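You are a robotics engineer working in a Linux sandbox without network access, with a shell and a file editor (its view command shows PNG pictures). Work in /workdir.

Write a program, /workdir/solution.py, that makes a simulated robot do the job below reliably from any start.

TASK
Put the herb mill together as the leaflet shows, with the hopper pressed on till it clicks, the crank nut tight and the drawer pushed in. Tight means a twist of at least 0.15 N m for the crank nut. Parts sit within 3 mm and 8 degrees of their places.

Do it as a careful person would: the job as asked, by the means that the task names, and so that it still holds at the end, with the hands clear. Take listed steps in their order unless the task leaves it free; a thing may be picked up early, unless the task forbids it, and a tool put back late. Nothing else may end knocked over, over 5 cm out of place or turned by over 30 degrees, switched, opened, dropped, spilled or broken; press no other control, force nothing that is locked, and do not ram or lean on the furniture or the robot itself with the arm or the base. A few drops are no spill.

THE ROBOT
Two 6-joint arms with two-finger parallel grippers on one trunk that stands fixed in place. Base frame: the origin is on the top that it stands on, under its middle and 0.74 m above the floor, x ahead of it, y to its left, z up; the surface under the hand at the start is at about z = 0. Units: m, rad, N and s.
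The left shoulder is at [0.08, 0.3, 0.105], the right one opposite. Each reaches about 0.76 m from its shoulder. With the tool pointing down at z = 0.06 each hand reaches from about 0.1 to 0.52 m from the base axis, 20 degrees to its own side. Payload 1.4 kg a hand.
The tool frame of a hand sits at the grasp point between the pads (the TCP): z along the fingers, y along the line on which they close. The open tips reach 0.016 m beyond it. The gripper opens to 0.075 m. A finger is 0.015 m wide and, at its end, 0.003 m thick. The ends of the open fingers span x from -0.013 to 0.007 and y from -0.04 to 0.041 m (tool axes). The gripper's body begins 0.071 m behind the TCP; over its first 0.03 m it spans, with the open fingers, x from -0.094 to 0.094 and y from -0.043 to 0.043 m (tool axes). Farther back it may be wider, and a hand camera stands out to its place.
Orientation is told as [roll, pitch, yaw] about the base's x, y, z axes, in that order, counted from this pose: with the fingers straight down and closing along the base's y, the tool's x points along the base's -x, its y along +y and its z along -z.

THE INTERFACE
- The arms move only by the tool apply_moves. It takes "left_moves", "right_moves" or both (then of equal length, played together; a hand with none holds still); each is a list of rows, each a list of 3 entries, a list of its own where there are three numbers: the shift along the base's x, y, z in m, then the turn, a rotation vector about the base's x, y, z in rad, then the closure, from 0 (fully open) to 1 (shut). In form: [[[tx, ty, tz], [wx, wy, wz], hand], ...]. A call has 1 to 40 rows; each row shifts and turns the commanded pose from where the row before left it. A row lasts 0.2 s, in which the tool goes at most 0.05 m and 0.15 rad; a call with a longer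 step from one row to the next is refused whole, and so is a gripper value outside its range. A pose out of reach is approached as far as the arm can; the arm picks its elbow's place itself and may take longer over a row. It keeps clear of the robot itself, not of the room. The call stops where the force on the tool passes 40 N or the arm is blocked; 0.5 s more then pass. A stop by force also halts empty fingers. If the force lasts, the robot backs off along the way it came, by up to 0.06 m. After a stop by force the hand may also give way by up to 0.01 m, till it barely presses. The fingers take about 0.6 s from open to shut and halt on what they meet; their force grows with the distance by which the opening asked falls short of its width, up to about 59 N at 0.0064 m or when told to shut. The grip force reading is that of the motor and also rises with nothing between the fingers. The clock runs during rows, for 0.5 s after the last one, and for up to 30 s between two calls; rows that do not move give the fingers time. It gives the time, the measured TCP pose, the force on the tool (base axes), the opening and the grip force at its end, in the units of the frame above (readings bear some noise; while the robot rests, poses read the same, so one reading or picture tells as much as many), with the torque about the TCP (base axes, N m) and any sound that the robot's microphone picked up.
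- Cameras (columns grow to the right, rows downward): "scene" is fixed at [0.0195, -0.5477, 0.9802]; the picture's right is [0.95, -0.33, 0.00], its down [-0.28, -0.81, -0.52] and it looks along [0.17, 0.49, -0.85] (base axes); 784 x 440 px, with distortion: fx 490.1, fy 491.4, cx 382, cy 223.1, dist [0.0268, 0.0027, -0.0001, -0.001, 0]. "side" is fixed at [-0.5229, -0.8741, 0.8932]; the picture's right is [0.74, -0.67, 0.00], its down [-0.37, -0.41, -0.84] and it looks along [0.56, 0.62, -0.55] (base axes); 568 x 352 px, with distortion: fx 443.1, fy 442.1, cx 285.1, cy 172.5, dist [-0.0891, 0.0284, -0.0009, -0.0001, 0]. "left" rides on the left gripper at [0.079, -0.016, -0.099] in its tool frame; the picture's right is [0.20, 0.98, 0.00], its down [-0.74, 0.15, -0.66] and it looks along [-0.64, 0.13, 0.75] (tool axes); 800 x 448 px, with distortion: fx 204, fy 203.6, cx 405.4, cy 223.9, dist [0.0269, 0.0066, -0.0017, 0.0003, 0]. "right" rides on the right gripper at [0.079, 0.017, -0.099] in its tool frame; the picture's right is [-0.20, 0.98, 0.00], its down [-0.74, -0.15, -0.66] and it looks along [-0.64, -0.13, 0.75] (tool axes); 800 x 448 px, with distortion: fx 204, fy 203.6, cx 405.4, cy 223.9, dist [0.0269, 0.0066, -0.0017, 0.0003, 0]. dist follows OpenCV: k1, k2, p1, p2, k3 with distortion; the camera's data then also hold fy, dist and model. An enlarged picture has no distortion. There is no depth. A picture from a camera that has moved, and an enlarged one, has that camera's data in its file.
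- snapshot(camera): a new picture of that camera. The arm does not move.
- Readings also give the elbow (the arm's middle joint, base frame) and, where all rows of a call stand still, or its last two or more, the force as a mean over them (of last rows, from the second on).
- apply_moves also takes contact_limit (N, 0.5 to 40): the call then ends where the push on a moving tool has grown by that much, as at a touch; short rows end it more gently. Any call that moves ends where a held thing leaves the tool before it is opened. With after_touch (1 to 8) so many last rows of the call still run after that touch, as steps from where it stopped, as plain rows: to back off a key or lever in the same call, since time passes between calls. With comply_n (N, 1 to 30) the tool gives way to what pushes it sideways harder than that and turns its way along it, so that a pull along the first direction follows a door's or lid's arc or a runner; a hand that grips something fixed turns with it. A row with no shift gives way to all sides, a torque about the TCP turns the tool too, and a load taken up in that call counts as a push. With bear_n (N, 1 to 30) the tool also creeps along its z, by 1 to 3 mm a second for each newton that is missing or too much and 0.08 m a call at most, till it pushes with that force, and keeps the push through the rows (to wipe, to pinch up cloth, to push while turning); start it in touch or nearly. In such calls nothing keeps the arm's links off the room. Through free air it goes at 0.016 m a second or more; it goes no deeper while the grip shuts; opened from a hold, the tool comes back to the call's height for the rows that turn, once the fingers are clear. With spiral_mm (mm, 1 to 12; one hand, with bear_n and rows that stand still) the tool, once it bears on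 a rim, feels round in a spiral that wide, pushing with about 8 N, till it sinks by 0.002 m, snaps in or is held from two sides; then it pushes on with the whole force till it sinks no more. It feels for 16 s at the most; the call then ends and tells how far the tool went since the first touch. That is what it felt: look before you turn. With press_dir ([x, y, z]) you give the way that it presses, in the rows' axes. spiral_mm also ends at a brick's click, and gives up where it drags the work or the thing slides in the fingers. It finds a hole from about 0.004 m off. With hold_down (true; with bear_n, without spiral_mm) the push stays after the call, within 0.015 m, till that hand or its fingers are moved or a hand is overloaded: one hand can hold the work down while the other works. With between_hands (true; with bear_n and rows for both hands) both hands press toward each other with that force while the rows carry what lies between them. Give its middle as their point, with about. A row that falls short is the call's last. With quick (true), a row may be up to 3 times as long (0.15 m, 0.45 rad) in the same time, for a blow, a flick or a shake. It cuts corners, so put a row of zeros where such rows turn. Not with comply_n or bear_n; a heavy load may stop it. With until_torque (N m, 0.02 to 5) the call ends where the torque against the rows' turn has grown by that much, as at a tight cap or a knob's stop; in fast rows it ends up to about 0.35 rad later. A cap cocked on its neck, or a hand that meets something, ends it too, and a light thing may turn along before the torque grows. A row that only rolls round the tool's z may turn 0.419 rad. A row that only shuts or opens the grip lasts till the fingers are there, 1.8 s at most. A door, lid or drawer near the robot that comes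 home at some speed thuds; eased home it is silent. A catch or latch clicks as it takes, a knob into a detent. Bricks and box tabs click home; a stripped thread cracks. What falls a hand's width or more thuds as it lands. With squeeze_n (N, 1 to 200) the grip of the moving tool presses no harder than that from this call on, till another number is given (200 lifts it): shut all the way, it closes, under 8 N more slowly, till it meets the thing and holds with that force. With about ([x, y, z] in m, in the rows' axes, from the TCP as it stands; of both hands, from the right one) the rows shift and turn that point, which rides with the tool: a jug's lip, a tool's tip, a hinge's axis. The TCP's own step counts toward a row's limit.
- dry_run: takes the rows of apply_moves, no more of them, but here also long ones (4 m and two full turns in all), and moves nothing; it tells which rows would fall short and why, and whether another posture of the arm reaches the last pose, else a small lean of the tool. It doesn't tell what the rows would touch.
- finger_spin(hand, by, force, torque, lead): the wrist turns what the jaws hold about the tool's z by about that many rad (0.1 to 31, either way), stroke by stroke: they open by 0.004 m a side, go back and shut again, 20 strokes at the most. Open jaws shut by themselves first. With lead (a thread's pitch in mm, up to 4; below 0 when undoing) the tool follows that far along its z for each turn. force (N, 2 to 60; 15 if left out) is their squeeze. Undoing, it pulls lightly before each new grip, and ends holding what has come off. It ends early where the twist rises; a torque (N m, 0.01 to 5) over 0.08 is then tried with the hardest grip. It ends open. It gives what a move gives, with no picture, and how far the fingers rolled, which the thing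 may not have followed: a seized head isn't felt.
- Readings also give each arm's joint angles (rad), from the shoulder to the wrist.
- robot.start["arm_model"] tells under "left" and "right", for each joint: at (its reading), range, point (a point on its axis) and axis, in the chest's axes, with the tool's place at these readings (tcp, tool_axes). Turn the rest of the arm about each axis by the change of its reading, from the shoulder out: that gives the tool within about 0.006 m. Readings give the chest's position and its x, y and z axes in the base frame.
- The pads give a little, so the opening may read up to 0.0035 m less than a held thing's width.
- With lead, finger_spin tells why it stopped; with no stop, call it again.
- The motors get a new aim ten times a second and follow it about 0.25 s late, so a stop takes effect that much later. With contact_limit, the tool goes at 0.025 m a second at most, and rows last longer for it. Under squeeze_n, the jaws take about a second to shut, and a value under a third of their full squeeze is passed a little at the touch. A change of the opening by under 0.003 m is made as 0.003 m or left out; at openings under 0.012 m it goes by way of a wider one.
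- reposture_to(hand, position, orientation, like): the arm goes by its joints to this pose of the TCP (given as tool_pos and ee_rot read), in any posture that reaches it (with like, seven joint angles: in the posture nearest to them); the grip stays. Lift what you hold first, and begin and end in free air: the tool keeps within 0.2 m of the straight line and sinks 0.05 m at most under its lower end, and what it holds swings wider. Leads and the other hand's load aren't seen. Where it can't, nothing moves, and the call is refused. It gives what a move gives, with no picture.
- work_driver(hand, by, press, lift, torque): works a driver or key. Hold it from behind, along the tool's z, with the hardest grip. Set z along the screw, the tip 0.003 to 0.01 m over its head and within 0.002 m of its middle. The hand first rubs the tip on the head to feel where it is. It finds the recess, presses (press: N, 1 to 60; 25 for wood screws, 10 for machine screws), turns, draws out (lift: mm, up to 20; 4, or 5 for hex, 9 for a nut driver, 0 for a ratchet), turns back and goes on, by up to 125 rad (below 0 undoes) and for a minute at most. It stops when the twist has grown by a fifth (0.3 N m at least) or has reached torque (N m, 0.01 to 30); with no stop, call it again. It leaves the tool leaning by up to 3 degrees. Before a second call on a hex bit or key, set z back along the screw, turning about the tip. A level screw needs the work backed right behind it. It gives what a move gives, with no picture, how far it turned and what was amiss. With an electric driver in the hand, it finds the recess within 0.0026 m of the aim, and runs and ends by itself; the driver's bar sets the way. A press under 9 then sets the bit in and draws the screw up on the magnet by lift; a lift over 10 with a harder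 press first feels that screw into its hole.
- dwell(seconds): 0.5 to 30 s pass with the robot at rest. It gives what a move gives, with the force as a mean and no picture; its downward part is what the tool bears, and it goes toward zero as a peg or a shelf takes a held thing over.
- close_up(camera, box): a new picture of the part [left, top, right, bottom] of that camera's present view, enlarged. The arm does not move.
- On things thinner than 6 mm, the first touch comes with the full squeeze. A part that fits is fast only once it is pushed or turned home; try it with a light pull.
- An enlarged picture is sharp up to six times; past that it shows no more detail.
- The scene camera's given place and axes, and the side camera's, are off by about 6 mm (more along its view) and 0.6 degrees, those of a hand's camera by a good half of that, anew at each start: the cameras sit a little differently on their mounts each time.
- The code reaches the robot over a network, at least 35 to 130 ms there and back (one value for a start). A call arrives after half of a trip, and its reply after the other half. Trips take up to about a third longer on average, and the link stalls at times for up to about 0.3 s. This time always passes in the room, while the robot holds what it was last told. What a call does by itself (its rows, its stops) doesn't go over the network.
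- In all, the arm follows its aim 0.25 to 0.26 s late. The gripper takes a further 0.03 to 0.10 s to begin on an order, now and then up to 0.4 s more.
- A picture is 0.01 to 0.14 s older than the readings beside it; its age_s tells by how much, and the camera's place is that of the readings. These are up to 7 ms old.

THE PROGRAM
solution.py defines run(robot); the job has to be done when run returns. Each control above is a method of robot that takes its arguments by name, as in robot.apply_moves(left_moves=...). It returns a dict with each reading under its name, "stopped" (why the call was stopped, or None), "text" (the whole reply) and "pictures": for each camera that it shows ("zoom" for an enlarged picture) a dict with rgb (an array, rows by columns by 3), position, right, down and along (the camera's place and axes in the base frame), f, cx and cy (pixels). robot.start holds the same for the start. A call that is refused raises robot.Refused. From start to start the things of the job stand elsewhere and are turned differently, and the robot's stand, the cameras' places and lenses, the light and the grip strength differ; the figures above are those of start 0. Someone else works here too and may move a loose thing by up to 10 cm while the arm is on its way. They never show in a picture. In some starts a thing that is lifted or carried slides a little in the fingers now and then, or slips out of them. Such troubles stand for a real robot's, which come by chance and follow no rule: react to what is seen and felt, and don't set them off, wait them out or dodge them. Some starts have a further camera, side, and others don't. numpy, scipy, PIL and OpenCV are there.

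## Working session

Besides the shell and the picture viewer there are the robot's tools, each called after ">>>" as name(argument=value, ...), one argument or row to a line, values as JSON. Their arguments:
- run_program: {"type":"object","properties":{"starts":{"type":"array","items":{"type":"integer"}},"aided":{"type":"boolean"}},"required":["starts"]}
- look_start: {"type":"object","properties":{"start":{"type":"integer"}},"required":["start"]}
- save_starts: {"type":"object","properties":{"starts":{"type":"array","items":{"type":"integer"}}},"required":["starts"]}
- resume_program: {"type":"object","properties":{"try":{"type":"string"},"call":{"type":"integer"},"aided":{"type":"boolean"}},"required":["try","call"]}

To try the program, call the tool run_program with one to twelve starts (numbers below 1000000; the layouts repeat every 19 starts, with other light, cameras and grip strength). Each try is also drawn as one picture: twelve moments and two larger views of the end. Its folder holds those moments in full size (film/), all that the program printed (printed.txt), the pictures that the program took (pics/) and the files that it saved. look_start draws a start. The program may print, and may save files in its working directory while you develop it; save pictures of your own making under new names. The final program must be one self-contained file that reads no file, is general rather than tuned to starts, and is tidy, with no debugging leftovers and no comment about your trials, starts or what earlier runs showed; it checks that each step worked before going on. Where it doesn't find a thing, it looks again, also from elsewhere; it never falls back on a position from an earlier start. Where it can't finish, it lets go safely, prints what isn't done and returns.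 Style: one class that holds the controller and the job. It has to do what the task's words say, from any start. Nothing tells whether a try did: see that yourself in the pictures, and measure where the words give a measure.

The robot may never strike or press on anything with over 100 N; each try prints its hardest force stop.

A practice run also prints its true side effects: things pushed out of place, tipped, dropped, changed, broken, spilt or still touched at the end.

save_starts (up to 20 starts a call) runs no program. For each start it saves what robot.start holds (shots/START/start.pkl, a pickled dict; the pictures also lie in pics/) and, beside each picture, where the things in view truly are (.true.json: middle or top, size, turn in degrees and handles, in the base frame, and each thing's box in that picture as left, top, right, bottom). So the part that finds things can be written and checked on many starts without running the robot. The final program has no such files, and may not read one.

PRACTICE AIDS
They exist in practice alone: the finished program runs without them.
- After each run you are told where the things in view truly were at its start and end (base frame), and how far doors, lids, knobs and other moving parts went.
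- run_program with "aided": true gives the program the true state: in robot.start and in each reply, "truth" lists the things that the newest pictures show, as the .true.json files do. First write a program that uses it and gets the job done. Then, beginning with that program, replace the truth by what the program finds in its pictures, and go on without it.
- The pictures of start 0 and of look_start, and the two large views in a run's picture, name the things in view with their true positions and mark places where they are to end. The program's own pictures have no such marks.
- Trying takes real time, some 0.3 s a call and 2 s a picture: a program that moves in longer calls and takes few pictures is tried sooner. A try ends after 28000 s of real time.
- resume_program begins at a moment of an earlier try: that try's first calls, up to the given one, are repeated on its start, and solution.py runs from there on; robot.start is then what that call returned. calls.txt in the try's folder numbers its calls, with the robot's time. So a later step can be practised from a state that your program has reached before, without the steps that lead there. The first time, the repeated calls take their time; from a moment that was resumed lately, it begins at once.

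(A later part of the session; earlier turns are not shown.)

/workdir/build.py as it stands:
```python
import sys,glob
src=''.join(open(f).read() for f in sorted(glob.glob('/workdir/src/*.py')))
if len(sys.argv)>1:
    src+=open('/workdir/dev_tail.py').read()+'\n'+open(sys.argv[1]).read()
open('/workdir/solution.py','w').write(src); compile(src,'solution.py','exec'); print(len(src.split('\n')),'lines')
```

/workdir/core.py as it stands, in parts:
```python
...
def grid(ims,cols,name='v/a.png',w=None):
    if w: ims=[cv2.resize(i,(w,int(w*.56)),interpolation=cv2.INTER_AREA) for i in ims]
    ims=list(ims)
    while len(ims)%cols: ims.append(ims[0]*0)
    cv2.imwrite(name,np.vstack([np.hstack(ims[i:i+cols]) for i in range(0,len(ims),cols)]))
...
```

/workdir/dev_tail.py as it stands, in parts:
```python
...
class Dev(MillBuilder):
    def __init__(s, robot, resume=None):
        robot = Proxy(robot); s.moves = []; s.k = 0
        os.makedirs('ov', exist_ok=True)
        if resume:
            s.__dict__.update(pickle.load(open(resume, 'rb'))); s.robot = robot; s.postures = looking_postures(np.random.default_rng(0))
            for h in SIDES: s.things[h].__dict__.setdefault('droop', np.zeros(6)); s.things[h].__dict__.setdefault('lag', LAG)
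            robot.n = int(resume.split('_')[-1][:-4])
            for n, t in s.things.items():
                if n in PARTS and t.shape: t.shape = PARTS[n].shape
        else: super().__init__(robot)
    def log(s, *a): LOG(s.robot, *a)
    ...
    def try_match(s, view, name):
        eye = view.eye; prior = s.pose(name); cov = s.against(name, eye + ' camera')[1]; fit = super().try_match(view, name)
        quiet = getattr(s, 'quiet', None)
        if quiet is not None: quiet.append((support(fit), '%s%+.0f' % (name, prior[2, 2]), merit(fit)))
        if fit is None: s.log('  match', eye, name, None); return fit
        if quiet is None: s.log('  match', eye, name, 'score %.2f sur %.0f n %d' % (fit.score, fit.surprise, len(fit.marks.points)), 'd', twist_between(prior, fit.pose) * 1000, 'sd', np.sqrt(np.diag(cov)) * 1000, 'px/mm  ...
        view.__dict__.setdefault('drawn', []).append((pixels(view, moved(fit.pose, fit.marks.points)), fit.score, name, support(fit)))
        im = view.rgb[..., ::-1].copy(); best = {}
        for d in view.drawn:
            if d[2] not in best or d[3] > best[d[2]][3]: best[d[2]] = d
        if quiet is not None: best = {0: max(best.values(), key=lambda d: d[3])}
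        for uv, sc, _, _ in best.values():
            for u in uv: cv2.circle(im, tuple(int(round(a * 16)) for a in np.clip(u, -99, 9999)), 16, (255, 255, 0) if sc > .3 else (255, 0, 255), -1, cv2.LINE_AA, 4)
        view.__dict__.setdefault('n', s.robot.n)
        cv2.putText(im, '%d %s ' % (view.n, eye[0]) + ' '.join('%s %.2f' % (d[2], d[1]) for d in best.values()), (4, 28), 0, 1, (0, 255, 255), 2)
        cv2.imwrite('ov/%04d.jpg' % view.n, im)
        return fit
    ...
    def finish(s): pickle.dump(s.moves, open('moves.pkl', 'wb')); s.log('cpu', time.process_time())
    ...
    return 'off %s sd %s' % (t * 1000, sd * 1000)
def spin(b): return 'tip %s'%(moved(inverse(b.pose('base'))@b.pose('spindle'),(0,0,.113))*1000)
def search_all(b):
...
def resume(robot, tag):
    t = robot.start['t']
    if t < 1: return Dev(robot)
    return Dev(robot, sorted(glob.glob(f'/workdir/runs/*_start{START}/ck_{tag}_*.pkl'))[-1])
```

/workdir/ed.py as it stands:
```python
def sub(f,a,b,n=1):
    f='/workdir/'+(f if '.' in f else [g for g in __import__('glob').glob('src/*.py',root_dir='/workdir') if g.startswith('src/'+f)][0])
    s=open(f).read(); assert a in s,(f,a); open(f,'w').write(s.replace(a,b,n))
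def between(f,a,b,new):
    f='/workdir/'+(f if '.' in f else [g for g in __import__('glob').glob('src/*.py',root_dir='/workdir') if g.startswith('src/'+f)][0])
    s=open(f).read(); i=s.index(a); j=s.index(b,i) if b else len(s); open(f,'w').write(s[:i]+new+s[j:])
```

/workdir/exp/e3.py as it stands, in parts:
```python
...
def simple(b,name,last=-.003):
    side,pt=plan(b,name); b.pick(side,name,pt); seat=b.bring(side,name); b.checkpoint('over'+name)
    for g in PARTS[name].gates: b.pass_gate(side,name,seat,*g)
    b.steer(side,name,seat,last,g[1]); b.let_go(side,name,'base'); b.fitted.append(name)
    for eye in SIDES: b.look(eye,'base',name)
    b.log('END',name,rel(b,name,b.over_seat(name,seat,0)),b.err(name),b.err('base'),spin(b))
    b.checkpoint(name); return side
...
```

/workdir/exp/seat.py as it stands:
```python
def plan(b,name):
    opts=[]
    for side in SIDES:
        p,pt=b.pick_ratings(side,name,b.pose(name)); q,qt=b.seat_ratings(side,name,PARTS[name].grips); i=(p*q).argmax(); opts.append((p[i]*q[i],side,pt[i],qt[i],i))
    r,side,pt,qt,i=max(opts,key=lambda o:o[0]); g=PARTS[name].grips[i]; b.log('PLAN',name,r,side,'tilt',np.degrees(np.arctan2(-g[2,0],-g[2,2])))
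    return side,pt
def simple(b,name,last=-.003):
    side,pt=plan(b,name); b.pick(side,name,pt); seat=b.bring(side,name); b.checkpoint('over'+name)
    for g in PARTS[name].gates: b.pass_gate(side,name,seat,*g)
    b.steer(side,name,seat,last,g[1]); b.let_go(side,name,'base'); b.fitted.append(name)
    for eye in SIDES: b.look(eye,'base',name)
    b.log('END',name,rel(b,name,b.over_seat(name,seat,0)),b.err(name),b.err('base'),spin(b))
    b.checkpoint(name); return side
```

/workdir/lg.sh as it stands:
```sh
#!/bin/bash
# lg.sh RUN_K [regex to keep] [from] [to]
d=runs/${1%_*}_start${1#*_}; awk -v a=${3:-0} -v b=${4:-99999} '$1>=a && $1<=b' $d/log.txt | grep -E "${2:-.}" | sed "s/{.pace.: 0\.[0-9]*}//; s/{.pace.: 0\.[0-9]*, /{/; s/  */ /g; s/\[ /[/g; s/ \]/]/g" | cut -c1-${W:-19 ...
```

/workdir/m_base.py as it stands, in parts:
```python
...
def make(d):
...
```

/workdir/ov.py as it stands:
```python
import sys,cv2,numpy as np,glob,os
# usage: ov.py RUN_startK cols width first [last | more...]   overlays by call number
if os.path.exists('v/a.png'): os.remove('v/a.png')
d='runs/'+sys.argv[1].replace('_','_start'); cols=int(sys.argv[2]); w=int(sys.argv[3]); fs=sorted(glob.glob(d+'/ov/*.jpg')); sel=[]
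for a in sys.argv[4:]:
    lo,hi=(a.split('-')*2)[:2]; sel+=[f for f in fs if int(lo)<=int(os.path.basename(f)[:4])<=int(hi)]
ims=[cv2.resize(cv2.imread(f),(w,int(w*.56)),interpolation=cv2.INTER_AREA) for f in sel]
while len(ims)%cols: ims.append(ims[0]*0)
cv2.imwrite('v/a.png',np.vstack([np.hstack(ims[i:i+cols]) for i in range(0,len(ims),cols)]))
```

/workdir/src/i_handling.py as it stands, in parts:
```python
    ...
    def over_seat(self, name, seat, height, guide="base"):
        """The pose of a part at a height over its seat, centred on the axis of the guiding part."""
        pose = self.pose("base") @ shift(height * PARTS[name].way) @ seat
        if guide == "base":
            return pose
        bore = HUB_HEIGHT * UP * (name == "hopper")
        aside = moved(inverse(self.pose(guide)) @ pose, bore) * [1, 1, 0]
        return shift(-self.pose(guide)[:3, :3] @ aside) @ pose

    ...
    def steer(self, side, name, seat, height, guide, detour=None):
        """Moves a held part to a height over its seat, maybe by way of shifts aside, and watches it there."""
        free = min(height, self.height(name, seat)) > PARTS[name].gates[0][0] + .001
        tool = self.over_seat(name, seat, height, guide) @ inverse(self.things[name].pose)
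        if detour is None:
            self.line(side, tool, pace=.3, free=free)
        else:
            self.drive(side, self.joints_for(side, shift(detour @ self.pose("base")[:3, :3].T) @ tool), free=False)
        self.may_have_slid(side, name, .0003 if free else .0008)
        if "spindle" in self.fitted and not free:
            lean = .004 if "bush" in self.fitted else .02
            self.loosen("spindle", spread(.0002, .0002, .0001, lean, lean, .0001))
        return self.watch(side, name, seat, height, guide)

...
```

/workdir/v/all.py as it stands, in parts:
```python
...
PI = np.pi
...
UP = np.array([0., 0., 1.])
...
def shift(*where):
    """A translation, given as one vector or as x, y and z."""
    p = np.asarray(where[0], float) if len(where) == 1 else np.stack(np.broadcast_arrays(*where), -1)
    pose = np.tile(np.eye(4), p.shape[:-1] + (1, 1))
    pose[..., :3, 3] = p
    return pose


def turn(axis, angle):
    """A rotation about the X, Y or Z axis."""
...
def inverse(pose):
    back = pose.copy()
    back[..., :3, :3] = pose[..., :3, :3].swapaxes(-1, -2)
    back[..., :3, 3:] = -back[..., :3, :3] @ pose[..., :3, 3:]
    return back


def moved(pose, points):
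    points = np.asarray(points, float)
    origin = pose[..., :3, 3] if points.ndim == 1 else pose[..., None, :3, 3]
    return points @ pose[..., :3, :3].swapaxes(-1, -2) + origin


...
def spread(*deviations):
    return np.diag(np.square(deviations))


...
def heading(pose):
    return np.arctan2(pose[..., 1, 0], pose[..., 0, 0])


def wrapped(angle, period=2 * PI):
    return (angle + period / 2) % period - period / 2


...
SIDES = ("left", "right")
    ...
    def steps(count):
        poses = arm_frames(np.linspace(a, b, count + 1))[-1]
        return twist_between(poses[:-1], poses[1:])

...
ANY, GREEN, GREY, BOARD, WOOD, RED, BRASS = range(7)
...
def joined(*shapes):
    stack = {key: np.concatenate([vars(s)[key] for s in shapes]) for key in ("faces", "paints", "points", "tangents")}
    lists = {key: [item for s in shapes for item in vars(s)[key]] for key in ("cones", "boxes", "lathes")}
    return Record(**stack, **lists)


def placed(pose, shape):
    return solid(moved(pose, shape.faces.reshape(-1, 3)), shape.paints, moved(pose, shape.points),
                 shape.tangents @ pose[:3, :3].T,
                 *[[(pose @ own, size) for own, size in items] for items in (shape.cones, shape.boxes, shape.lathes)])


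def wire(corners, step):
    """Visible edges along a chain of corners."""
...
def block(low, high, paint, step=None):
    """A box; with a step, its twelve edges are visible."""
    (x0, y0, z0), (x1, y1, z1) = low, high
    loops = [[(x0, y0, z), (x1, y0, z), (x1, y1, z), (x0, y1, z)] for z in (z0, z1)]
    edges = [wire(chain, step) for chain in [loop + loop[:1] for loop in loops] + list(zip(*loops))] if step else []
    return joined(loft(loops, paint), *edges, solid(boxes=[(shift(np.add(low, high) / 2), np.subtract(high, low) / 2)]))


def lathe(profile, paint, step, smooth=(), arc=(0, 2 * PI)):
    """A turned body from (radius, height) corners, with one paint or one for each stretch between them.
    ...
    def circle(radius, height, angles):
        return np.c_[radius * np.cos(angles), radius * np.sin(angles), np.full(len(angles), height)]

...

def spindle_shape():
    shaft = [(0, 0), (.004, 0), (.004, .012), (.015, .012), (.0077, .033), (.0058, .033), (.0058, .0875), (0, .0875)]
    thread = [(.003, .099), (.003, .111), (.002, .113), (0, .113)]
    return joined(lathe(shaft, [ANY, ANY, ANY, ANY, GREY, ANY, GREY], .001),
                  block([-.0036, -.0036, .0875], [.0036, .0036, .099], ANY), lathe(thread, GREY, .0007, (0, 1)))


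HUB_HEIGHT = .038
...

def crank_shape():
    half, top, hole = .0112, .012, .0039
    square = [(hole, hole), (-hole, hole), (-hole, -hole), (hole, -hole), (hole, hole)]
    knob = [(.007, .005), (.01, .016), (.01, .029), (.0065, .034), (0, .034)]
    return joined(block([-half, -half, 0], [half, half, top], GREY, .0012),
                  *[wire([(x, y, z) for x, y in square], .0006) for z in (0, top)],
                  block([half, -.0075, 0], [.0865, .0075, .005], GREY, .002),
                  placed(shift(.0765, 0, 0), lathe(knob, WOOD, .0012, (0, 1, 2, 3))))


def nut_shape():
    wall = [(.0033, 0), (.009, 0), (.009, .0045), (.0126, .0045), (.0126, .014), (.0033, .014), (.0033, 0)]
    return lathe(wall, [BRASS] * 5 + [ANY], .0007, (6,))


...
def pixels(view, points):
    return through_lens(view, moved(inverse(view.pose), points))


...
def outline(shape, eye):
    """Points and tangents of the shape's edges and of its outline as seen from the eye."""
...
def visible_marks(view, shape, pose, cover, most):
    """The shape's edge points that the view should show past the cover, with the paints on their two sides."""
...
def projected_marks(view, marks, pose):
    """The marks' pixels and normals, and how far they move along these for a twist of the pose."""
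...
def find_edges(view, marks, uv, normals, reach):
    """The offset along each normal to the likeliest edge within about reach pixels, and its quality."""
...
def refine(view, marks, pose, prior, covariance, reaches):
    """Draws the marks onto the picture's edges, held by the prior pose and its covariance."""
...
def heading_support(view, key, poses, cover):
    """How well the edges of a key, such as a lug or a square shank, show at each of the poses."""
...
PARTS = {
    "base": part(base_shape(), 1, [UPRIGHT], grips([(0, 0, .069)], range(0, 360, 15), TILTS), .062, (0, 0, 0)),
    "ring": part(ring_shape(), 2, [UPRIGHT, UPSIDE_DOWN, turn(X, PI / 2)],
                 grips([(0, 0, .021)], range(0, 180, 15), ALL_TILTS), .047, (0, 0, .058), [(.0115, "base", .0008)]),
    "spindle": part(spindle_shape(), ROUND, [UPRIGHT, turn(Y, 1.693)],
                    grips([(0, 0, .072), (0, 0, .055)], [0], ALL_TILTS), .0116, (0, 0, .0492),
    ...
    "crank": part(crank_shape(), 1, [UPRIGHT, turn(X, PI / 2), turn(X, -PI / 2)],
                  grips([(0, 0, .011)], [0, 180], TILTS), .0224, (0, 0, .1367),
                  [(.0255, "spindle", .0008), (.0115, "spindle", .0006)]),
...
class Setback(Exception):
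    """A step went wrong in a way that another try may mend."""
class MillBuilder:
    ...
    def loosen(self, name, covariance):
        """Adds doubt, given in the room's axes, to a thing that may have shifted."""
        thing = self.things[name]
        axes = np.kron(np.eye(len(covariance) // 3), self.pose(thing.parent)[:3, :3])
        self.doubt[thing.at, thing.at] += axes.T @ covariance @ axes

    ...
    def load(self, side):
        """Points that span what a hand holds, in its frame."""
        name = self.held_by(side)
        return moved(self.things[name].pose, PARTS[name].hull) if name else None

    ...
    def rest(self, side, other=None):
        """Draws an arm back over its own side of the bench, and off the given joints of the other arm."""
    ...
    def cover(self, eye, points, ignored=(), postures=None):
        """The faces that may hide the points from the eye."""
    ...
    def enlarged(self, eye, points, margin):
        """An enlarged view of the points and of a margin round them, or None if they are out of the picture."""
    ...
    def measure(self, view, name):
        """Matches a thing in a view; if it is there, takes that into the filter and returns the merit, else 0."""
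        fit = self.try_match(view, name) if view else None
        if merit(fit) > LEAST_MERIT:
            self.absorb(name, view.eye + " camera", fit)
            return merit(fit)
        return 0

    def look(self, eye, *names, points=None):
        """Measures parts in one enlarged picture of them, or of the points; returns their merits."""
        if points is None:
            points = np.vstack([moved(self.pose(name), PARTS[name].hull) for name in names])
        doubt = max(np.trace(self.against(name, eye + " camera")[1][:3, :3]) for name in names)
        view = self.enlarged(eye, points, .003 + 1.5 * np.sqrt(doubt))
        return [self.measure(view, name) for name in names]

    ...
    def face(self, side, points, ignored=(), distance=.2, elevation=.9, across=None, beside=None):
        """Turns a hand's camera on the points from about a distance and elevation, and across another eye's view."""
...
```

View /workdir/v/a.png

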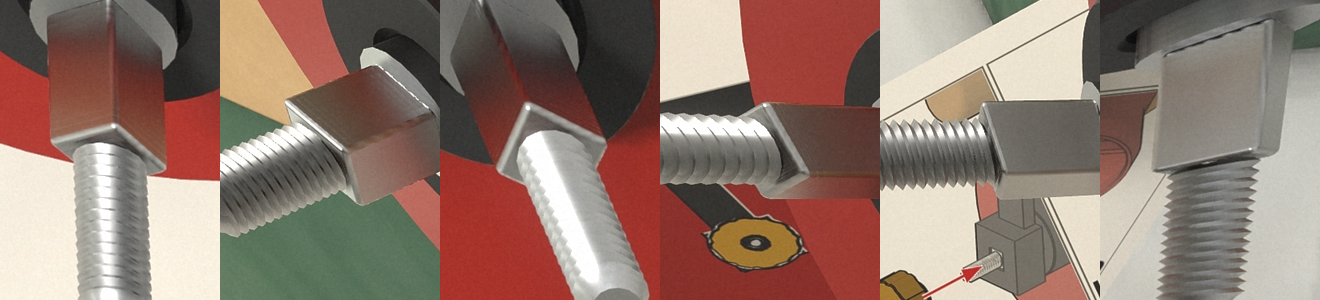

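```bash
cd /workdir; python3 - <<'E'
from ed import *
between('b','def spindle_shape','HUB_HEIGHT','''def shank_shape(step=None):
    return block([-.0034, -.0034, .0875], [.0034, .0034, .0987], ANY, step)


def spindle_shape(shank_step=None):
    shaft = [(0, 0), (.004, 0), (.004, .012), (.015, .012), (.0077, .033), (.0058, .033), (.0058, .0875), (0, .0875)]
    thread = [(.003, .0987), (.003, .111), (.002, .113), (0, .113)]
    return joined(lathe(shaft, [ANY, ANY, ANY, ANY, GREY, ANY, GREY], .001), shank_shape(shank_step),
                  lathe(thread, GREY, .0007, (0, 1)))


''')
sub('i','''        bore = HUB_HEIGHT * UP * (name == "hopper")
''','''        if name == "crank":
            pose = pose @ turn(Z, wrapped(heading(self.pose(guide)) - heading(pose), PI / 2))
        bore = HUB_HEIGHT * UP * (name == "hopper")
''')
sub('i','''            self.loosen("spindle", spread(.0002, .0002, .0001, lean, lean, .0001))''','''            self.loosen("spindle", spread(.0002, .0002, .0001, lean, lean, .03 if name == "crank" else .0001))''')
open('src/i_handling.py','a').write('''
    def read_shank(self):
        """Finds the heading of the spindle's square shank, from two sides."""
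        top, turns = moved(self.pose("spindle"), np.outer([.085, .1, .113], UP)), turn(Z, np.arange(0, PI / 2, .03))
        ratings, across = np.zeros(len(turns)), None
        for side in SIDES:
            if self.face(side, top, ["spindle"], distance=.12, elevation=.6, across=across):
                self.look(side, "lid")
                view = self.enlarged(side, top, .006)
                if self.measure(view, "spindle"):
                    view.pose = self.pose(side + " camera")
                    across, poses = view.pose[:3, 3], self.pose("spindle") @ turns
                    thread = moved(poses[0], lathe([(.003, .0987), (.003, .113)], ANY, 1).faces)
                    ratings += heading_support(view, shank_shape(.0005), poses,
                                               np.concatenate([thread, self.cover(across, top, ["spindle"])]))
        if ratings.max() < 20:
            raise Setback("the spindle's shank doesn't show")
        spindle = self.things["spindle"]
        spindle.pose, spindle.shape = spindle.pose @ turns[ratings.argmax()], spindle_shape(.0007)
        self.loosen("spindle", spread(0, 0, 0, 0, 0, .04))
''')
sub('dev_tail.py','if n in PARTS and t.shape: t.shape = PARTS[n].shape','if n in PARTS and t.shape and n != "spindle": t.shape = PARTS[n].shape')
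sub('dev_tail.py',"def spin(b): return 'tip %s'%(moved(inverse(b.pose('base'))@b.pose('spindle'),(0,0,.113))*1000)","def spin(b): return 'tip %s yaw %.0f'%(moved(inverse(b.pose('base'))@b.pose('spindle'),(0,0,.113))*1000,np.degrees(heading(b.pose('spindle'))))")
E
cat > exp/r3.py <<'E'
def run(robot):
    b=resume(robot,'lid'); b.things['spindle'].shape=spindle_shape()
    try:
        b.read_shank(); b.log('END',spin(b)); simple(b,'crank')
    finally: b.finish()
E
cat exp/seat.py exp/r3.py > exp/e3.py; python3 build.py exp/e3.py
```

```text
1764 lines
```

>>> resume_program(
  try="030_start0",
  call=375,
  aided=true,
)

```text
start 0: the program ran to its end; ended at 494 s after 56 calls; force stops 0; side effects: none; picture: runs/032_start0/film.png
truly, at the start (base frame, m): mill base middle [0.356, -0.025, 0.035], turned -60.0 degrees; ring burr middle [0.2, 0.041, 0.012], turned -126.0 degrees; burr spindle middle [0.13, 0.167, 0.056], turned 5.0 degrees; bearing bush middle [0.327, -0.212, 0.018], turned -63.0 degrees; hopper lid middle [0.378, -0.376, 0.019], turned 75.0 degrees; mill crank middle [0.145, -0.132, 0.017], turned 58.0 degrees; mill drawer middle [0.37, 0.364, 0.027], turned 150.0 degrees; mill hopper middle [0.253, 0.221, 0.038], turned -71.0 degrees; crank nut middle [0.293, -0.415, 0.015], turned -161.0 degrees; parts board middle [0.316, 0.277, 0.009], turned -90.0 degrees; parts board middle [0.318, -0.303, 0.004], turned -90.0 degrees; leaflet middle [0.578, -0.012, 0.133], turned -90.0 degrees
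truly, at the end (base frame, m): mill base middle [0.356, -0.025, 0.035], turned -60.0 degrees; burr spindle middle [0.366, -0.019, 0.107], turned -25.0 degrees; hopper lid middle [0.366, -0.02, 0.123], turned 134.0 degrees; mill crank middle [0.33, -0.003, 0.15], turned 155.0 degrees; mill drawer middle [0.37, 0.364, 0.027], turned 150.0 degrees; mill hopper middle [0.366, -0.019, 0.088], turned -105.0 degrees; crank nut middle [0.293, -0.415, 0.015], turned -161.0 degrees; leaflet middle [0.578, -0.012, 0.133], turned -90.0 degrees; parts board middle [0.318, -0.303, 0.004], turned -90.0 degrees; parts board middle [0.316, 0.277, 0.009], turned -90.0 degrees
```

```bash
cd /workdir; W=210 ./lg.sh 032_0 'PLAN|WATCH|REPLY|END|drive'; python3 ov.py 032_0 4 400 400-431
```

```text
 376 438.1 drive left by [-46. -37.1 -66.4] to [357.8 88.5 131.9] err [3.5 -0.3 4.8 -6.6 -15. 3.4] dq [2.9 -2.8 -13.9 -0.2 1.5 -1.1] F [1. 1.3 2.4] 
 379 442.0 drive right by [60.5 -79.5 -20.9] to [412.2 -118. 167.] err [0.4 1.1 -0.7 2.6 0.8 3.3] dq [0.6 2.3 0.2 -3.3 -3.6 -1.1] F [-4.3 -2. -3.6] 
 381 442.0 END tip [-1.4 -0.7 161.7] yaw -26
 381 442.0 PLAN crank 0.2897991957948321 left tilt 30.000000000000004
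 382 445.6 drive right by [-153.1 -188. 90.2] to [259.3 -303.1 256.9] err [-1.8 -0.6 0.3 -0.7 -9.6 -1.7] dq [-2.8 -13.9 8.3 -4. -0.1 -1.3] F [2.2 1. 3.8] 
 384 455.0 drive left by [-225.6 -233.8 -85.2] to [136.1 -146.8 50.3] err [-0.5 5.8 -1.1 15.8 12.4 -7.1] dq [5.6 -3.5 7. 18.5 12.1 10.3] F [-1.4 5.8 -0.8] 
 386 456.5 drive left by [-8.9 -18.5 -15.4] to [128.6 -157.4 29.3] err [-0.6 -1.9 1.8 -7.4 4.6 -4.8] dq [0.5 0.7 -6.3 0.3 7.6 2.8] F [1.2 1. 1.7] 
 388 457.9 drive left by [-2.8 -3.3 -12.6] to [125. -163. 17.6] err [0.1 -1.9 3. -10.7 -3.7 1.7] dq [-1.1 -5.7 -0.5 -5.9 -2.5 -2.5] F [0.3 0.8 2.9] 
 389 458.9 drive left by [-0.1 1.9 -3.] to [125. -163. 17.6] err [-0.6 1.6 -2.3 10.7 -1. -3.4] dq [-1.6 5.3 -2. 8. -2.3 3.2] F [1.1 1.7 3.1] 
 390 460.1 drive left by [0.6 -1.6 2.3] to [125. -163. 17.6] err [2.1 0.5 -1.4 2.5 4.4 6.6] dq [5.8 3.5 0. -0.8 3.2 -2.2] F [1.3 -4.5 -0.5] 
 392 461.3 drive left by [-1.6 -1.1 0.1] to [124.2 -164.2 15.2] err [0.3 -0.9 0.7 -6. 4.9 -2.] dq [2.7 -0.6 -0.2 -3.4 7.3 2.2] F [3.4 -5.5 0.3] 
 394 464.4 drive left by [-0. 0. 30.] to [124.6 -165.3 45.8] err [-1.6 2.4 -5.8 13.3 2.1 -1.3] dq [-2.8 5.8 11.1 -3.8 -1.1 -0.9] F [0.4 -0.8 -2.9] 
 396 468.1 drive right by [176.3 93. 42.5] to [433.7 -210.3 298.1] err [2. -0.5 0.6 -2.3 -8.5 -2.6] dq [-0.3 0.1 1.8 -9.7 4.1 -0.8] F [-3.5 0.4 -3.7] 
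 397 475.1 drive left by [241.8 141.4 163.9] to [364.4 -22. 205.] err [1.1 -3.9 5.3 -17.3 -12.3 -0.8] dq [-3.2 1.5 -18.2 -3.8 0.9 -3.7] F [-3.4 2.9 -3.5] 
 400 475.1 WATCH crank h 37.5 -> 55.0 aside 4.4 off [-2. -2.8 17.5 -6.5 -32. -24.] sd [0.4 1.3 0.6 6.8 6.5 20.6] gap 20.9 tip [-1.3 -0.6 161.6] yaw -24
 401 477.7 drive left by [2.6 2.7 -26.5] to [366.5 -22.6 185.] err [-0.3 -1.1 -1.7 4.3 3.5 -0.9] dq [-2.4 7.5 -5.9 4.1 -0.9 -1.1] F [4.6 -5.1 2.8] {'free': True}
 403 477.7 WATCH crank h 28.5 -> 26.5 aside 1.2 off [-1. -0.1 -2. 6.8 8.7 0.] sd [0.3 1.2 0.6 6.4 6.3 16.2] gap 20.9 tip [-1.3 -0.5 161.6] yaw -24
 404 479.1 drive left by [0.8 0.2 2.] to [366.9 -22.6 184.9] err [-0.7 -0.4 0.1 -1.3 5.1 0.9] dq [-0.1 2.6 -5.3 5.6 3.7 -3.] F [4.1 -5.7 3.7] {'free': np.True_}
 406 479.1 WATCH crank h 28.5 -> 28.5 aside 0.8 off [-0.6 -0.1 0. 0.3 6.6 1.1] sd [0.3 1.1 0.6 6. 6. 13.6] gap 20.9 tip [-1.3 -0.5 161.6] yaw -24
 407 480.5 drive left by [0.5 0. -9.] to [367. -22.7 175.9] err [0.5 0.8 -0.9 2.4 3.2 3.3] dq [2.3 2.7 -1.3 2.7 0.1 -1.2] F [4.5 -5. 3.1] {'free': False}
 409 480.5 WATCH crank h 19.5 -> 18.9 aside 1.8 off [0.6 1.5 -0.6 3.3 3.9 -1.7] sd [0.3 1.2 0.7 7.1 7. 21.3] gap 20.9 tip [-0.9 -0.6 161.5] yaw -24
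 410 481.9 drive left by [-0.7 -1.5 -4.4] to [367.2 -23.1 170.7] err [-0.4 0.7 0.9 3.5 -1.4 -2.4] dq [-0.7 -0.8 -2.8 4.8 -2.3 3.1] F [4.5 -4.5 2.] {'free': False}
 412 481.9 WATCH crank h 14.5 -> 15.4 aside 1.2 off [0.1 0.9 0.9 9.2 9.3 -1.9] sd [0.3 1.2 0.7 7.8 7.4 23.2] gap 20.9 tip [-0.6 -1. 161.5] yaw -24
 413 483.4 drive left by [-0.2 -0.7 -0.9] to [367.3 -23.6 170.4] err [0.3 1. -1.1 10.4 4.7 -1.5] dq [0.9 8.4 -10.7 12.5 -2. 3.9] F [5.9 -5.2 2.2] {'free': False}
 415 483.4 WATCH crank h 14.5 -> 13.3 aside 1.5 off [0.5 1.3 -1.2 8.6 0.7 2.6] sd [0.3 1.2 0.7 8.4 8.1 25.4] gap 20.9 tip [-0.3 -1.1 161.5] yaw -24
 416 484.9 drive left by [-0.5 -1.1 1.2] to [367.3 -23.9 170.6] err [-0. 1.4 -0.7 5. -1.7 2.8] dq [0.2 -2.6 6.2 -1. -5.3 -0.2] F [5.5 -4.4 2.3] {'free': np.False_}
 418 484.9 WATCH crank h 14.5 -> 13.5 aside 1.8 off [0.3 1.6 -1. 3.8 -3.6 -0.9] sd [0.3 1.2 0.7 8.8 8.4 25.2] gap 20.9 tip [0. -1.4 161.5] yaw -24
 419 486.5 drive left by [-0.3 -1.6 1.] to [367.2 -24.2 170.7] err [-0.3 1.6 -1.1 5.1 -4.2 -2.5] dq [-0.4 -6.9 14.6 -7.5 -4.9 4.9] F [-2.4 5.5 -3.] {'free': np.False_}
 421 486.5 WATCH crank h 14.5 -> 13.4 aside 1.9 off [0.2 1.7 -1.1 9.6 3.3 -4.] sd [0.3 1.2 0.7 9.3 8.6 25.5] gap 20.9 tip [0.1 -1.6 161.5] yaw -24
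 422 488.1 drive left by [-0.3 -1.4 -7.9] to [367.1 -24.3 161.4] err [-0.8 2.8 -0.4 13.7 6.4 -3.4] dq [1.5 3.4 -7.1 17.1 -1.7 6.8] F [5.5 -3.3 2.3] {'free': False}
 424 488.1 WATCH crank h 5.5 -> 5.4 aside 1.8 off [-0.7 1.1 -0. 14.8 6.3 14.9] sd [0.3 0.3 0.3 9.2 8.8 30.5] gap 20.9 tip [-0.6 -1.1 161.4] yaw -25
 425 489.9 drive left by [0.5 -0.9 -8.4] to [367.3 -23.6 152.8] err [0.8 1.4 2. -3.3 2. 9.6] dq [4.3 -1. -6.6 7.6 0.8 -6.4] F [3.6 -5.1 3.7] {'free': False}
 427 489.9 WATCH crank h -3.0 -> -1.2 aside 1.1 off [0.3 0.8 1.8 1.5 6. 8.] sd [0.5 0.3 0.3 9.5 9.5 36.1] gap 20.9 tip [-0.7 -0.4 161.5] yaw -25
 429 493.7 drive left by [-17.2 10. 34.7] to [352.1 -14.4 188.8] err [-1.1 -2.9 1.3 -10.7 2.5 -5.5] dq [-2.5 0.8 -4.9 -2.1 9.4 -1.8] F [0.8 0.5 -2.6] 
 431 493.7 END crank off [1.1 -0.5 -2.5 8.8 -71.1 8.8] sd [0.6 0.4 0.7 8.5 7.4 5.7] [3. -4.9 0.8] tilt 3/5 yaw 155/155.0 [-1.4 -4.5 1.5] tilt 1/0 yaw -61/-60.0 tip [-0.2 -0.8 161.5] yaw -25
```

View /workdir/v/a.png

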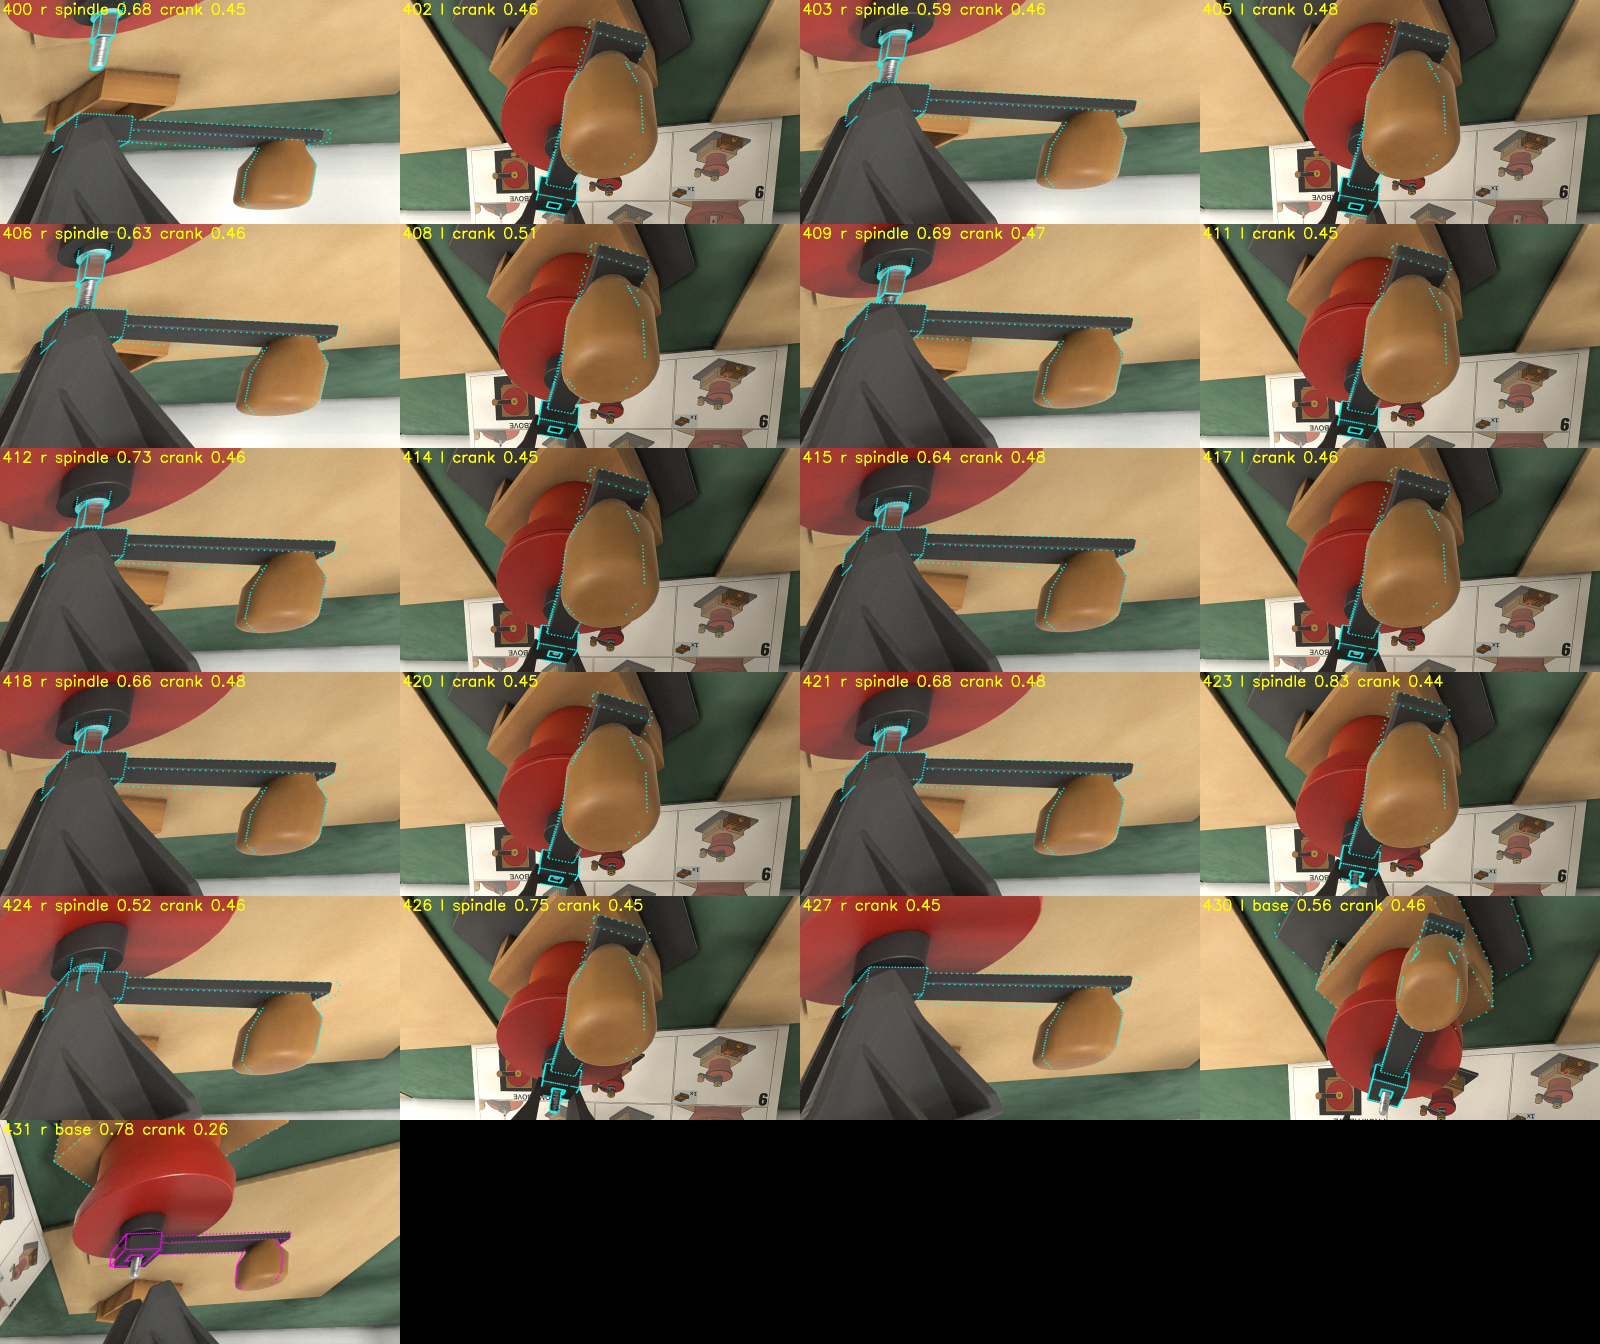

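```bash
cd /workdir; ls runs/032_start0 runs/032_start0/pics | head -70 | tr '\n' ' '; cat > t_dims.py <<'E'
from mock import *
def fitdims(make,p0,data,steps,iters=6,verbose=True):
    """data: list of (view,pose,cover). Gauss-Newton on dims with poses eliminated."""
    p=dict(p0); keys=list(steps); poses=[d[1] for d in data]; cov=spread(*[.003]*3,*[.05]*3)
    for it in range(iters):
        H=np.diag([1/steps[k]**2 for k in keys]); g=H@np.array([p0[k]-p[k] for k in keys]); sc=[]
        shape=make(**p); others=[make(**{**p,k:p[k]+1e-5}) for k in keys]
        for i,(v,_,cover) in enumerate(data):
            m=visible_marks(v,shape,poses[i],cover,900)
            if m is None: continue
            reach=max(1.2,m.scale*(.001 if it<iters//2 else .0004))
            fit=refine(v,m,poses[i],poses[i],cov,[reach*1.5,reach]); poses[i]=fit.pose; sc.append(round(fit.score,2))
            uv,n,S=projected_marks(v,m,poses[i]); e,q=find_edges(v,m,uv,n,reach); w=q/(reach**2+(1.5*e)**2)
            eye=moved(inverse(poses[i]),v.pose[:3,3]); P0=outline(shape,eye)[0]; idx=cdist(m.points,P0).argmin(1); D=[]
            for o in others:
                P1=outline(o,eye)[0]
                D.append(((pixels(v,moved(poses[i],P1[idx]))-pixels(v,moved(poses[i],P0[idx])))*n).sum(1)/1e-5 if len(P1)==len(P0) else np.zeros(len(idx)))
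            D=np.array(D).T; A=S.T@(S*w[:,None])+np.linalg.inv(cov); Bm=S.T@(D*w[:,None])
            H=H+D.T@(D*w[:,None])-Bm.T@np.linalg.solve(A,Bm); g=g+D.T@(w*e)-Bm.T@np.linalg.solve(A,S.T@(w*e))
        d=np.linalg.solve(H,g)
        for k,x in zip(keys,d): p[k]+=x
        if verbose and it in (0,iters-1): print(it,sc,{k:round(p[k]*1000,2) for k in keys})
    return p,poses
def show(shape,data,poses,cols=2,w=800):
    ims=[]
    for (v,_,cover),P in zip(data,poses):
        im=v.rgb[...,::-1].copy(); m=visible_marks(v,shape,P,cover,900)
        for u in pixels(v,moved(P,m.points)): cv2.circle(im,tuple(int(round(a*16)) for a in u),14,(255,255,0),-1,cv2.LINE_AA,4)
        ims.append(im)
    grid(ims,cols,w=w)
E
python3 - <<'E'
from ed import *
sub('dev_tail.py',"        view.__dict__.setdefault('n', s.robot.n)\n","        view.__dict__.setdefault('n', s.robot.n)\n        if quiet is None and getattr(s, 'keep', None) and name in s.keep: pickle.dump((Record(**{**vars(view), 'layers': {}, 'image': None}), fit.pose, s.cover(view.pose[:3, 3], moved(fit.pose, s.things[name].shape.points), [name])), open('fit_%s_%04d.pkl' % (name, view.n), 'wb'))\n")
E
cat > exp/r3.py <<'E'
def run(robot):
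    b=resume(robot,'crank'); b.keep=['crank','nut','lid']
    try:
        pts=moved(b.pose('crank'),PARTS['crank'].hull); across=None
        for side,el in (('left',.1),('right',.1),('left',.6),('right',.6),('left',1.2),('right',1.2)):
            b.face(side,pts,['crank'],distance=.13,elevation=el,across=across); across=b.pose(side+' camera')[:3,3]; b.look(side,'lid','crank')
        b.rest('left')
        pts=moved(b.pose('nut'),PARTS['nut'].hull)
        for el in (.3,.6,1,1.4): b.face('right',pts,['nut'],distance=.12,elevation=el); b.look('right','nut')
    finally: b.finish()
E
cat exp/seat.py exp/r3.py > exp/e3.py; python3 build.py exp/e3.py
```

```text
runs/032_start0: calls.txt ck_crank_431.pkl ck_overcrank_400.pkl film film.png log.txt moves.pkl ov pics printed.txt solution.py  runs/032_start0/pics: 421_zoom.json 421_zoom.png 423_zoom.json 423_zoom.png 424_zoom.json 424_zoom.png 426_zoom.json 426_zoom.png 427_zoom.json 427_zoom.png 431_zoom.json 431_zoom.png 433_zoom.json 433_zoom.png 438_zoom.json 438_zoom.png 442_zoom.json 442_zoom.png 445_zoom.json 445_zoom.png 446_zoom.json 446_zoom.png 447_zoom.json 447_zoom.png 449_zoom.json 449_zoom.png 450_zoom.json 450_zoom.png 452_zoom.json 452_zoom.png 453_zoom.json 453_zoom.png 455_zoom.json 455_zoom.png 456_zoom.json 456_zoom.png 458_zoom.json 458_zoom.png 459_zoom.json 459_zoom.png 462_zoom.json 462_zoom.png 463_zoom.json 463_zoom.png 465_zoom.json 465_zoom.png 466_zoom.json 466_zoom.png 468_zoom.json 468_zoom.png 469_zoom.json 469_zoom.png 471_zoom.json 471_zoom.png 472_zoom.json 472_zoom.png 1770 lines
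```

>>> resume_program(
  try="032_start0",
  call=431,
)

```text
start 0: the program ran to its end; ended at 530 s after 21 calls; force stops 0; side effects: none; picture: runs/033_start0/film.png
truly, at the start (base frame, m): mill base middle [0.356, -0.025, 0.035], turned -60.0 degrees; ring burr middle [0.2, 0.041, 0.012], turned -126.0 degrees; burr spindle middle [0.13, 0.167, 0.056], turned 5.0 degrees; bearing bush middle [0.327, -0.212, 0.018], turned -63.0 degrees; hopper lid middle [0.378, -0.376, 0.019], turned 75.0 degrees; mill crank middle [0.145, -0.132, 0.017], turned 58.0 degrees; mill drawer middle [0.37, 0.364, 0.027], turned 150.0 degrees; mill hopper middle [0.253, 0.221, 0.038], turned -71.0 degrees; crank nut middle [0.293, -0.415, 0.015], turned -161.0 degrees; parts board middle [0.316, 0.277, 0.009], turned -90.0 degrees; parts board middle [0.318, -0.303, 0.004], turned -90.0 degrees; leaflet middle [0.578, -0.012, 0.133], turned -90.0 degrees
truly, at the end (base frame, m): mill base middle [0.356, -0.025, 0.035], turned -60.0 degrees; burr spindle middle [0.366, -0.019, 0.107], turned -27.0 degrees; hopper lid middle [0.366, -0.019, 0.123], turned 134.0 degrees; mill crank middle [0.33, -0.002, 0.15], turned 153.0 degrees; mill drawer middle [0.37, 0.364, 0.027], turned 150.0 degrees; mill hopper middle [0.366, -0.019, 0.088], turned -105.0 degrees; crank nut middle [0.293, -0.415, 0.015], turned -161.0 degrees; parts board middle [0.318, -0.303, 0.004], turned -90.0 degrees; parts board middle [0.316, 0.277, 0.009], turned -90.0 degrees; washing tub middle [0.296, -0.785, 0.03], turned -90.0 degrees; tea towel middle [0.279, -0.804, 0.028], its own corners [[0.287, -0.705, 0.009], [0.387, -0.748, 0.005], [0.343, -0.804, 0.035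], [0.163, -0.796, 0.005]], 17% lying open
```

```bash
cd /workdir; cat > t_crank.py <<'E'
from t_dims import *
def data(pat):
    out=[]
    for f in sorted(glob.glob(pat)):
        v,P,c=pickle.load(open(f,'rb')); v.image=np.sqrt(v.rgb.astype(np.float32)+4)*16; out.append((v,P,c))
    return out
def crank(half,top,hole,end,w,z0,z1,kx,r0,r1,k1,k2,r2,k3):
    square = [(hole, hole), (-hole, hole), (-hole, -hole), (hole, -hole), (hole, hole)]
    knob = [(r0, z1), (r1, k1), (r1, k2), (r2, k3), (0, k3)]
    return joined(block([-half, -half, 0], [half, half, top], GREY, .0012),
                  *[wire([(x, y, z) for x, y in square], .0006) for z in (0, top)],
                  block([half, -w, z0], [end, w, z1], GREY, .002),
                  placed(shift(kx, 0, 0), lathe(knob, WOOD, .0012, (1, 2, 3))))
if __name__=='__main__':
    D=data('runs/033_start0/fit_crank*')
    p0=dict(half=.0112,top=.012,hole=.0039,end=.0855,w=.0075,z0=0,z1=.005,kx=.075,r0=.007,r1=.011,k1=.016,k2=.029,r2=.007,k3=.034)
    p,poses=fitdims(crank,p0,D,{k:.001 for k in p0},8); show(crank(**p),D,poses,2,700)
E
python3 t_crank.py
```

```text
0 [np.float64(0.38), np.float64(0.71), np.float64(0.58), np.float64(0.63), np.float64(0.59), np.float64(0.66)] {'half': np.float64(10.93), 'top': np.float64(12.31), 'hole': np.float64(3.69), 'end': np.float64(85.37), 'w': np.float64(6.96), 'z0': np.float64(0.34), 'z1': np.float64(5.0), 'kx': np.float64(75.43), 'r0': np.float64(6.77), 'r1': np.float64(11.16), 'k1': np.float64(16.11), 'k2': np.float64(29.99), 'r2': np.float64(7.53), 'k3': np.float64(34.43)}
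7 [np.float64(0.28), np.float64(0.8), np.float64(0.62), np.float64(0.68), np.float64(0.62), np.float64(0.72)] {'half': np.float64(10.72), 'top': np.float64(12.18), 'hole': np.float64(3.34), 'end': np.float64(84.72), 'w': np.float64(6.82), 'z0': np.float64(0.15), 'z1': np.float64(4.52), 'kx': np.float64(75.19), 'r0': np.float64(6.64), 'r1': np.float64(11.31), 'k1': np.float64(16.19), 'k2': np.float64(30.77), 'r2': np.float64(7.61), 'k3': np.float64(34.58)}
```

View /workdir/v/a.png

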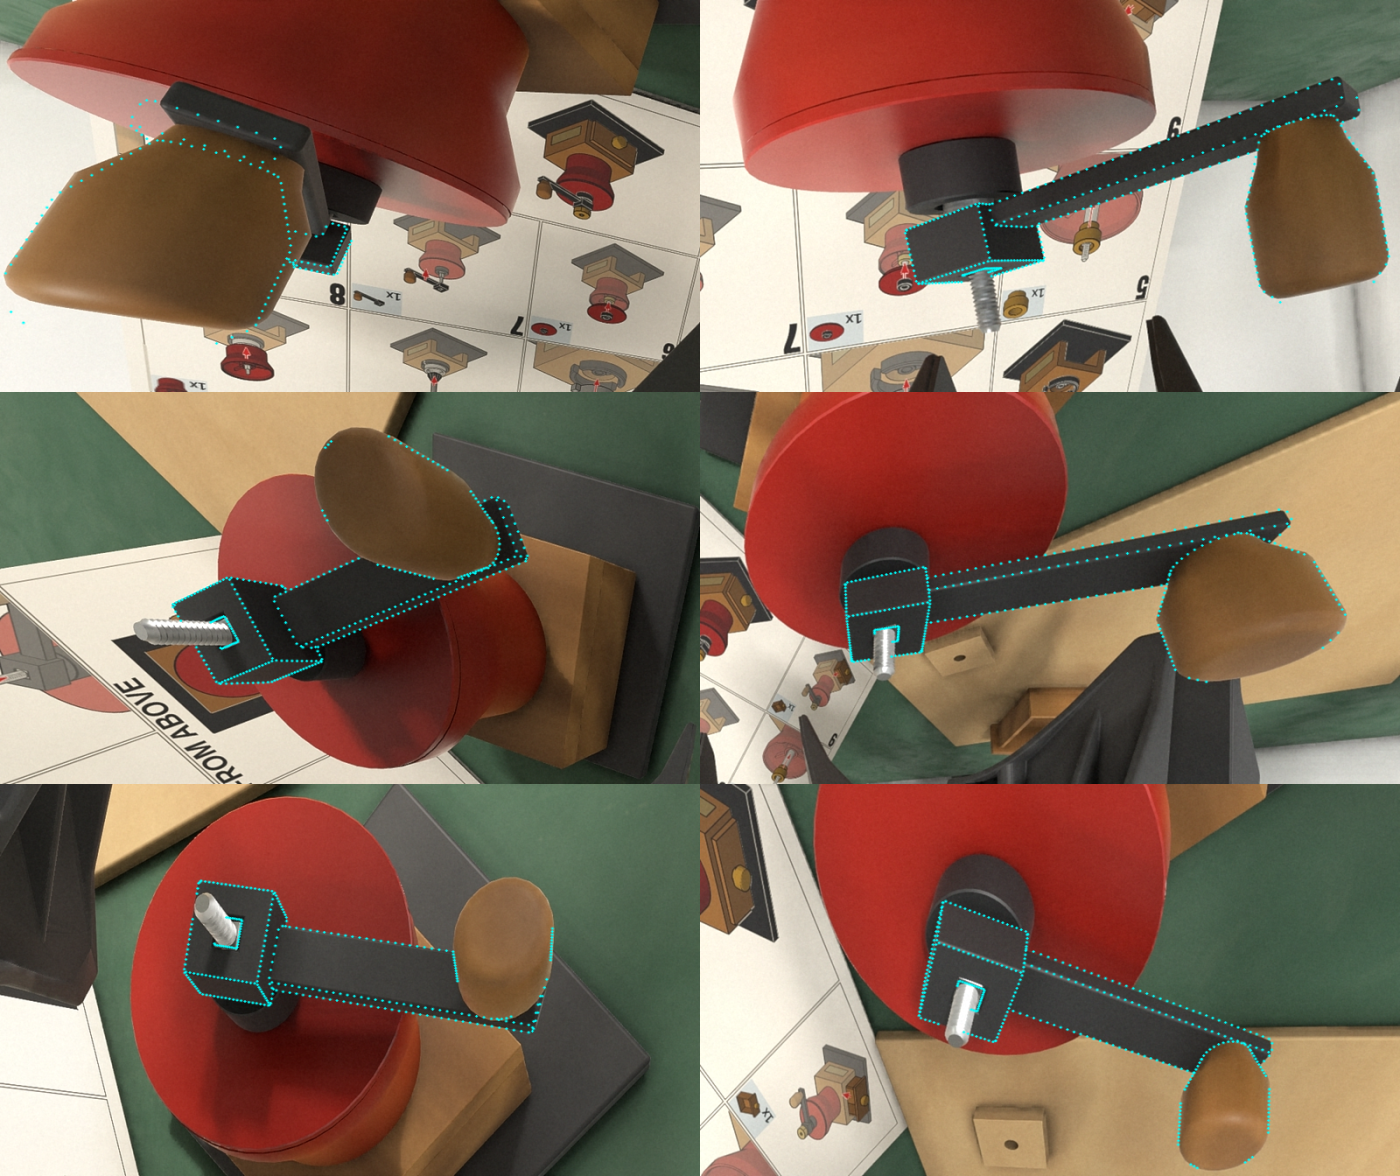

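```bash
cd /workdir; python3 - <<'E'
from ed import *
between('b','def crank_shape','def nut_shape','''def crank_shape():
    half, top, hole = .011, .012, .0037
    square = [(hole, hole), (-hole, hole), (-hole, -hole), (hole, -hole), (hole, hole)]
    knob = [(.0068, .0047), (.0114, .016), (.0114, .0305), (.0077, .0343), (0, .0343)]
    return joined(block([-half, -half, 0], [half, half, top], GREY, .0012),
                  *[wire([(x, y, z) for x, y in square], .0006) for z in (0, top)],
                  block([half, -.007, 0], [.085, .007, .0047], GREY, .002),
                  placed(shift(.0755, 0, 0), lathe(knob, WOOD, .0012, (1, 2, 3))))


''')
sub('e','TILTS), .0224,','TILTS), .022,')
E
cat > t_nut.py <<'E'
from t_crank import *
def nut(r0,r1,h1,r2,h2,r3):
    wall = [(r0, 0), (r1, 0), (r1, h1), (r2, h1), (r2, h2), (r3, h2), (r0, 0)]
    return lathe(wall, [BRASS] * 5 + [ANY], .0007, (6,))
D=data('runs/033_start0/fit_nut*')
p0=dict(r0=.0033,r1=.009,h1=.0045,r2=.0126,h2=.014,r3=.0033)
p,poses=fitdims(nut,p0,D,{k:.0005 for k in p0},8); show(nut(**p),D,poses,2,700)
E
python3 t_nut.py
```

```text
0 [np.float64(0.61), np.float64(0.83), np.float64(0.85), np.float64(0.85)] {'r0': np.float64(3.0), 'r1': np.float64(8.83), 'h1': np.float64(4.16), 'r2': np.float64(12.74), 'h2': np.float64(13.6), 'r3': np.float64(3.19)}
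7 [np.float64(0.62), np.float64(0.81), np.float64(0.73), np.float64(0.81)] {'r0': np.float64(3.28), 'r1': np.float64(8.27), 'h1': np.float64(4.31), 'r2': np.float64(13.22), 'h2': np.float64(13.53), 'r3': np.float64(3.26)}
```

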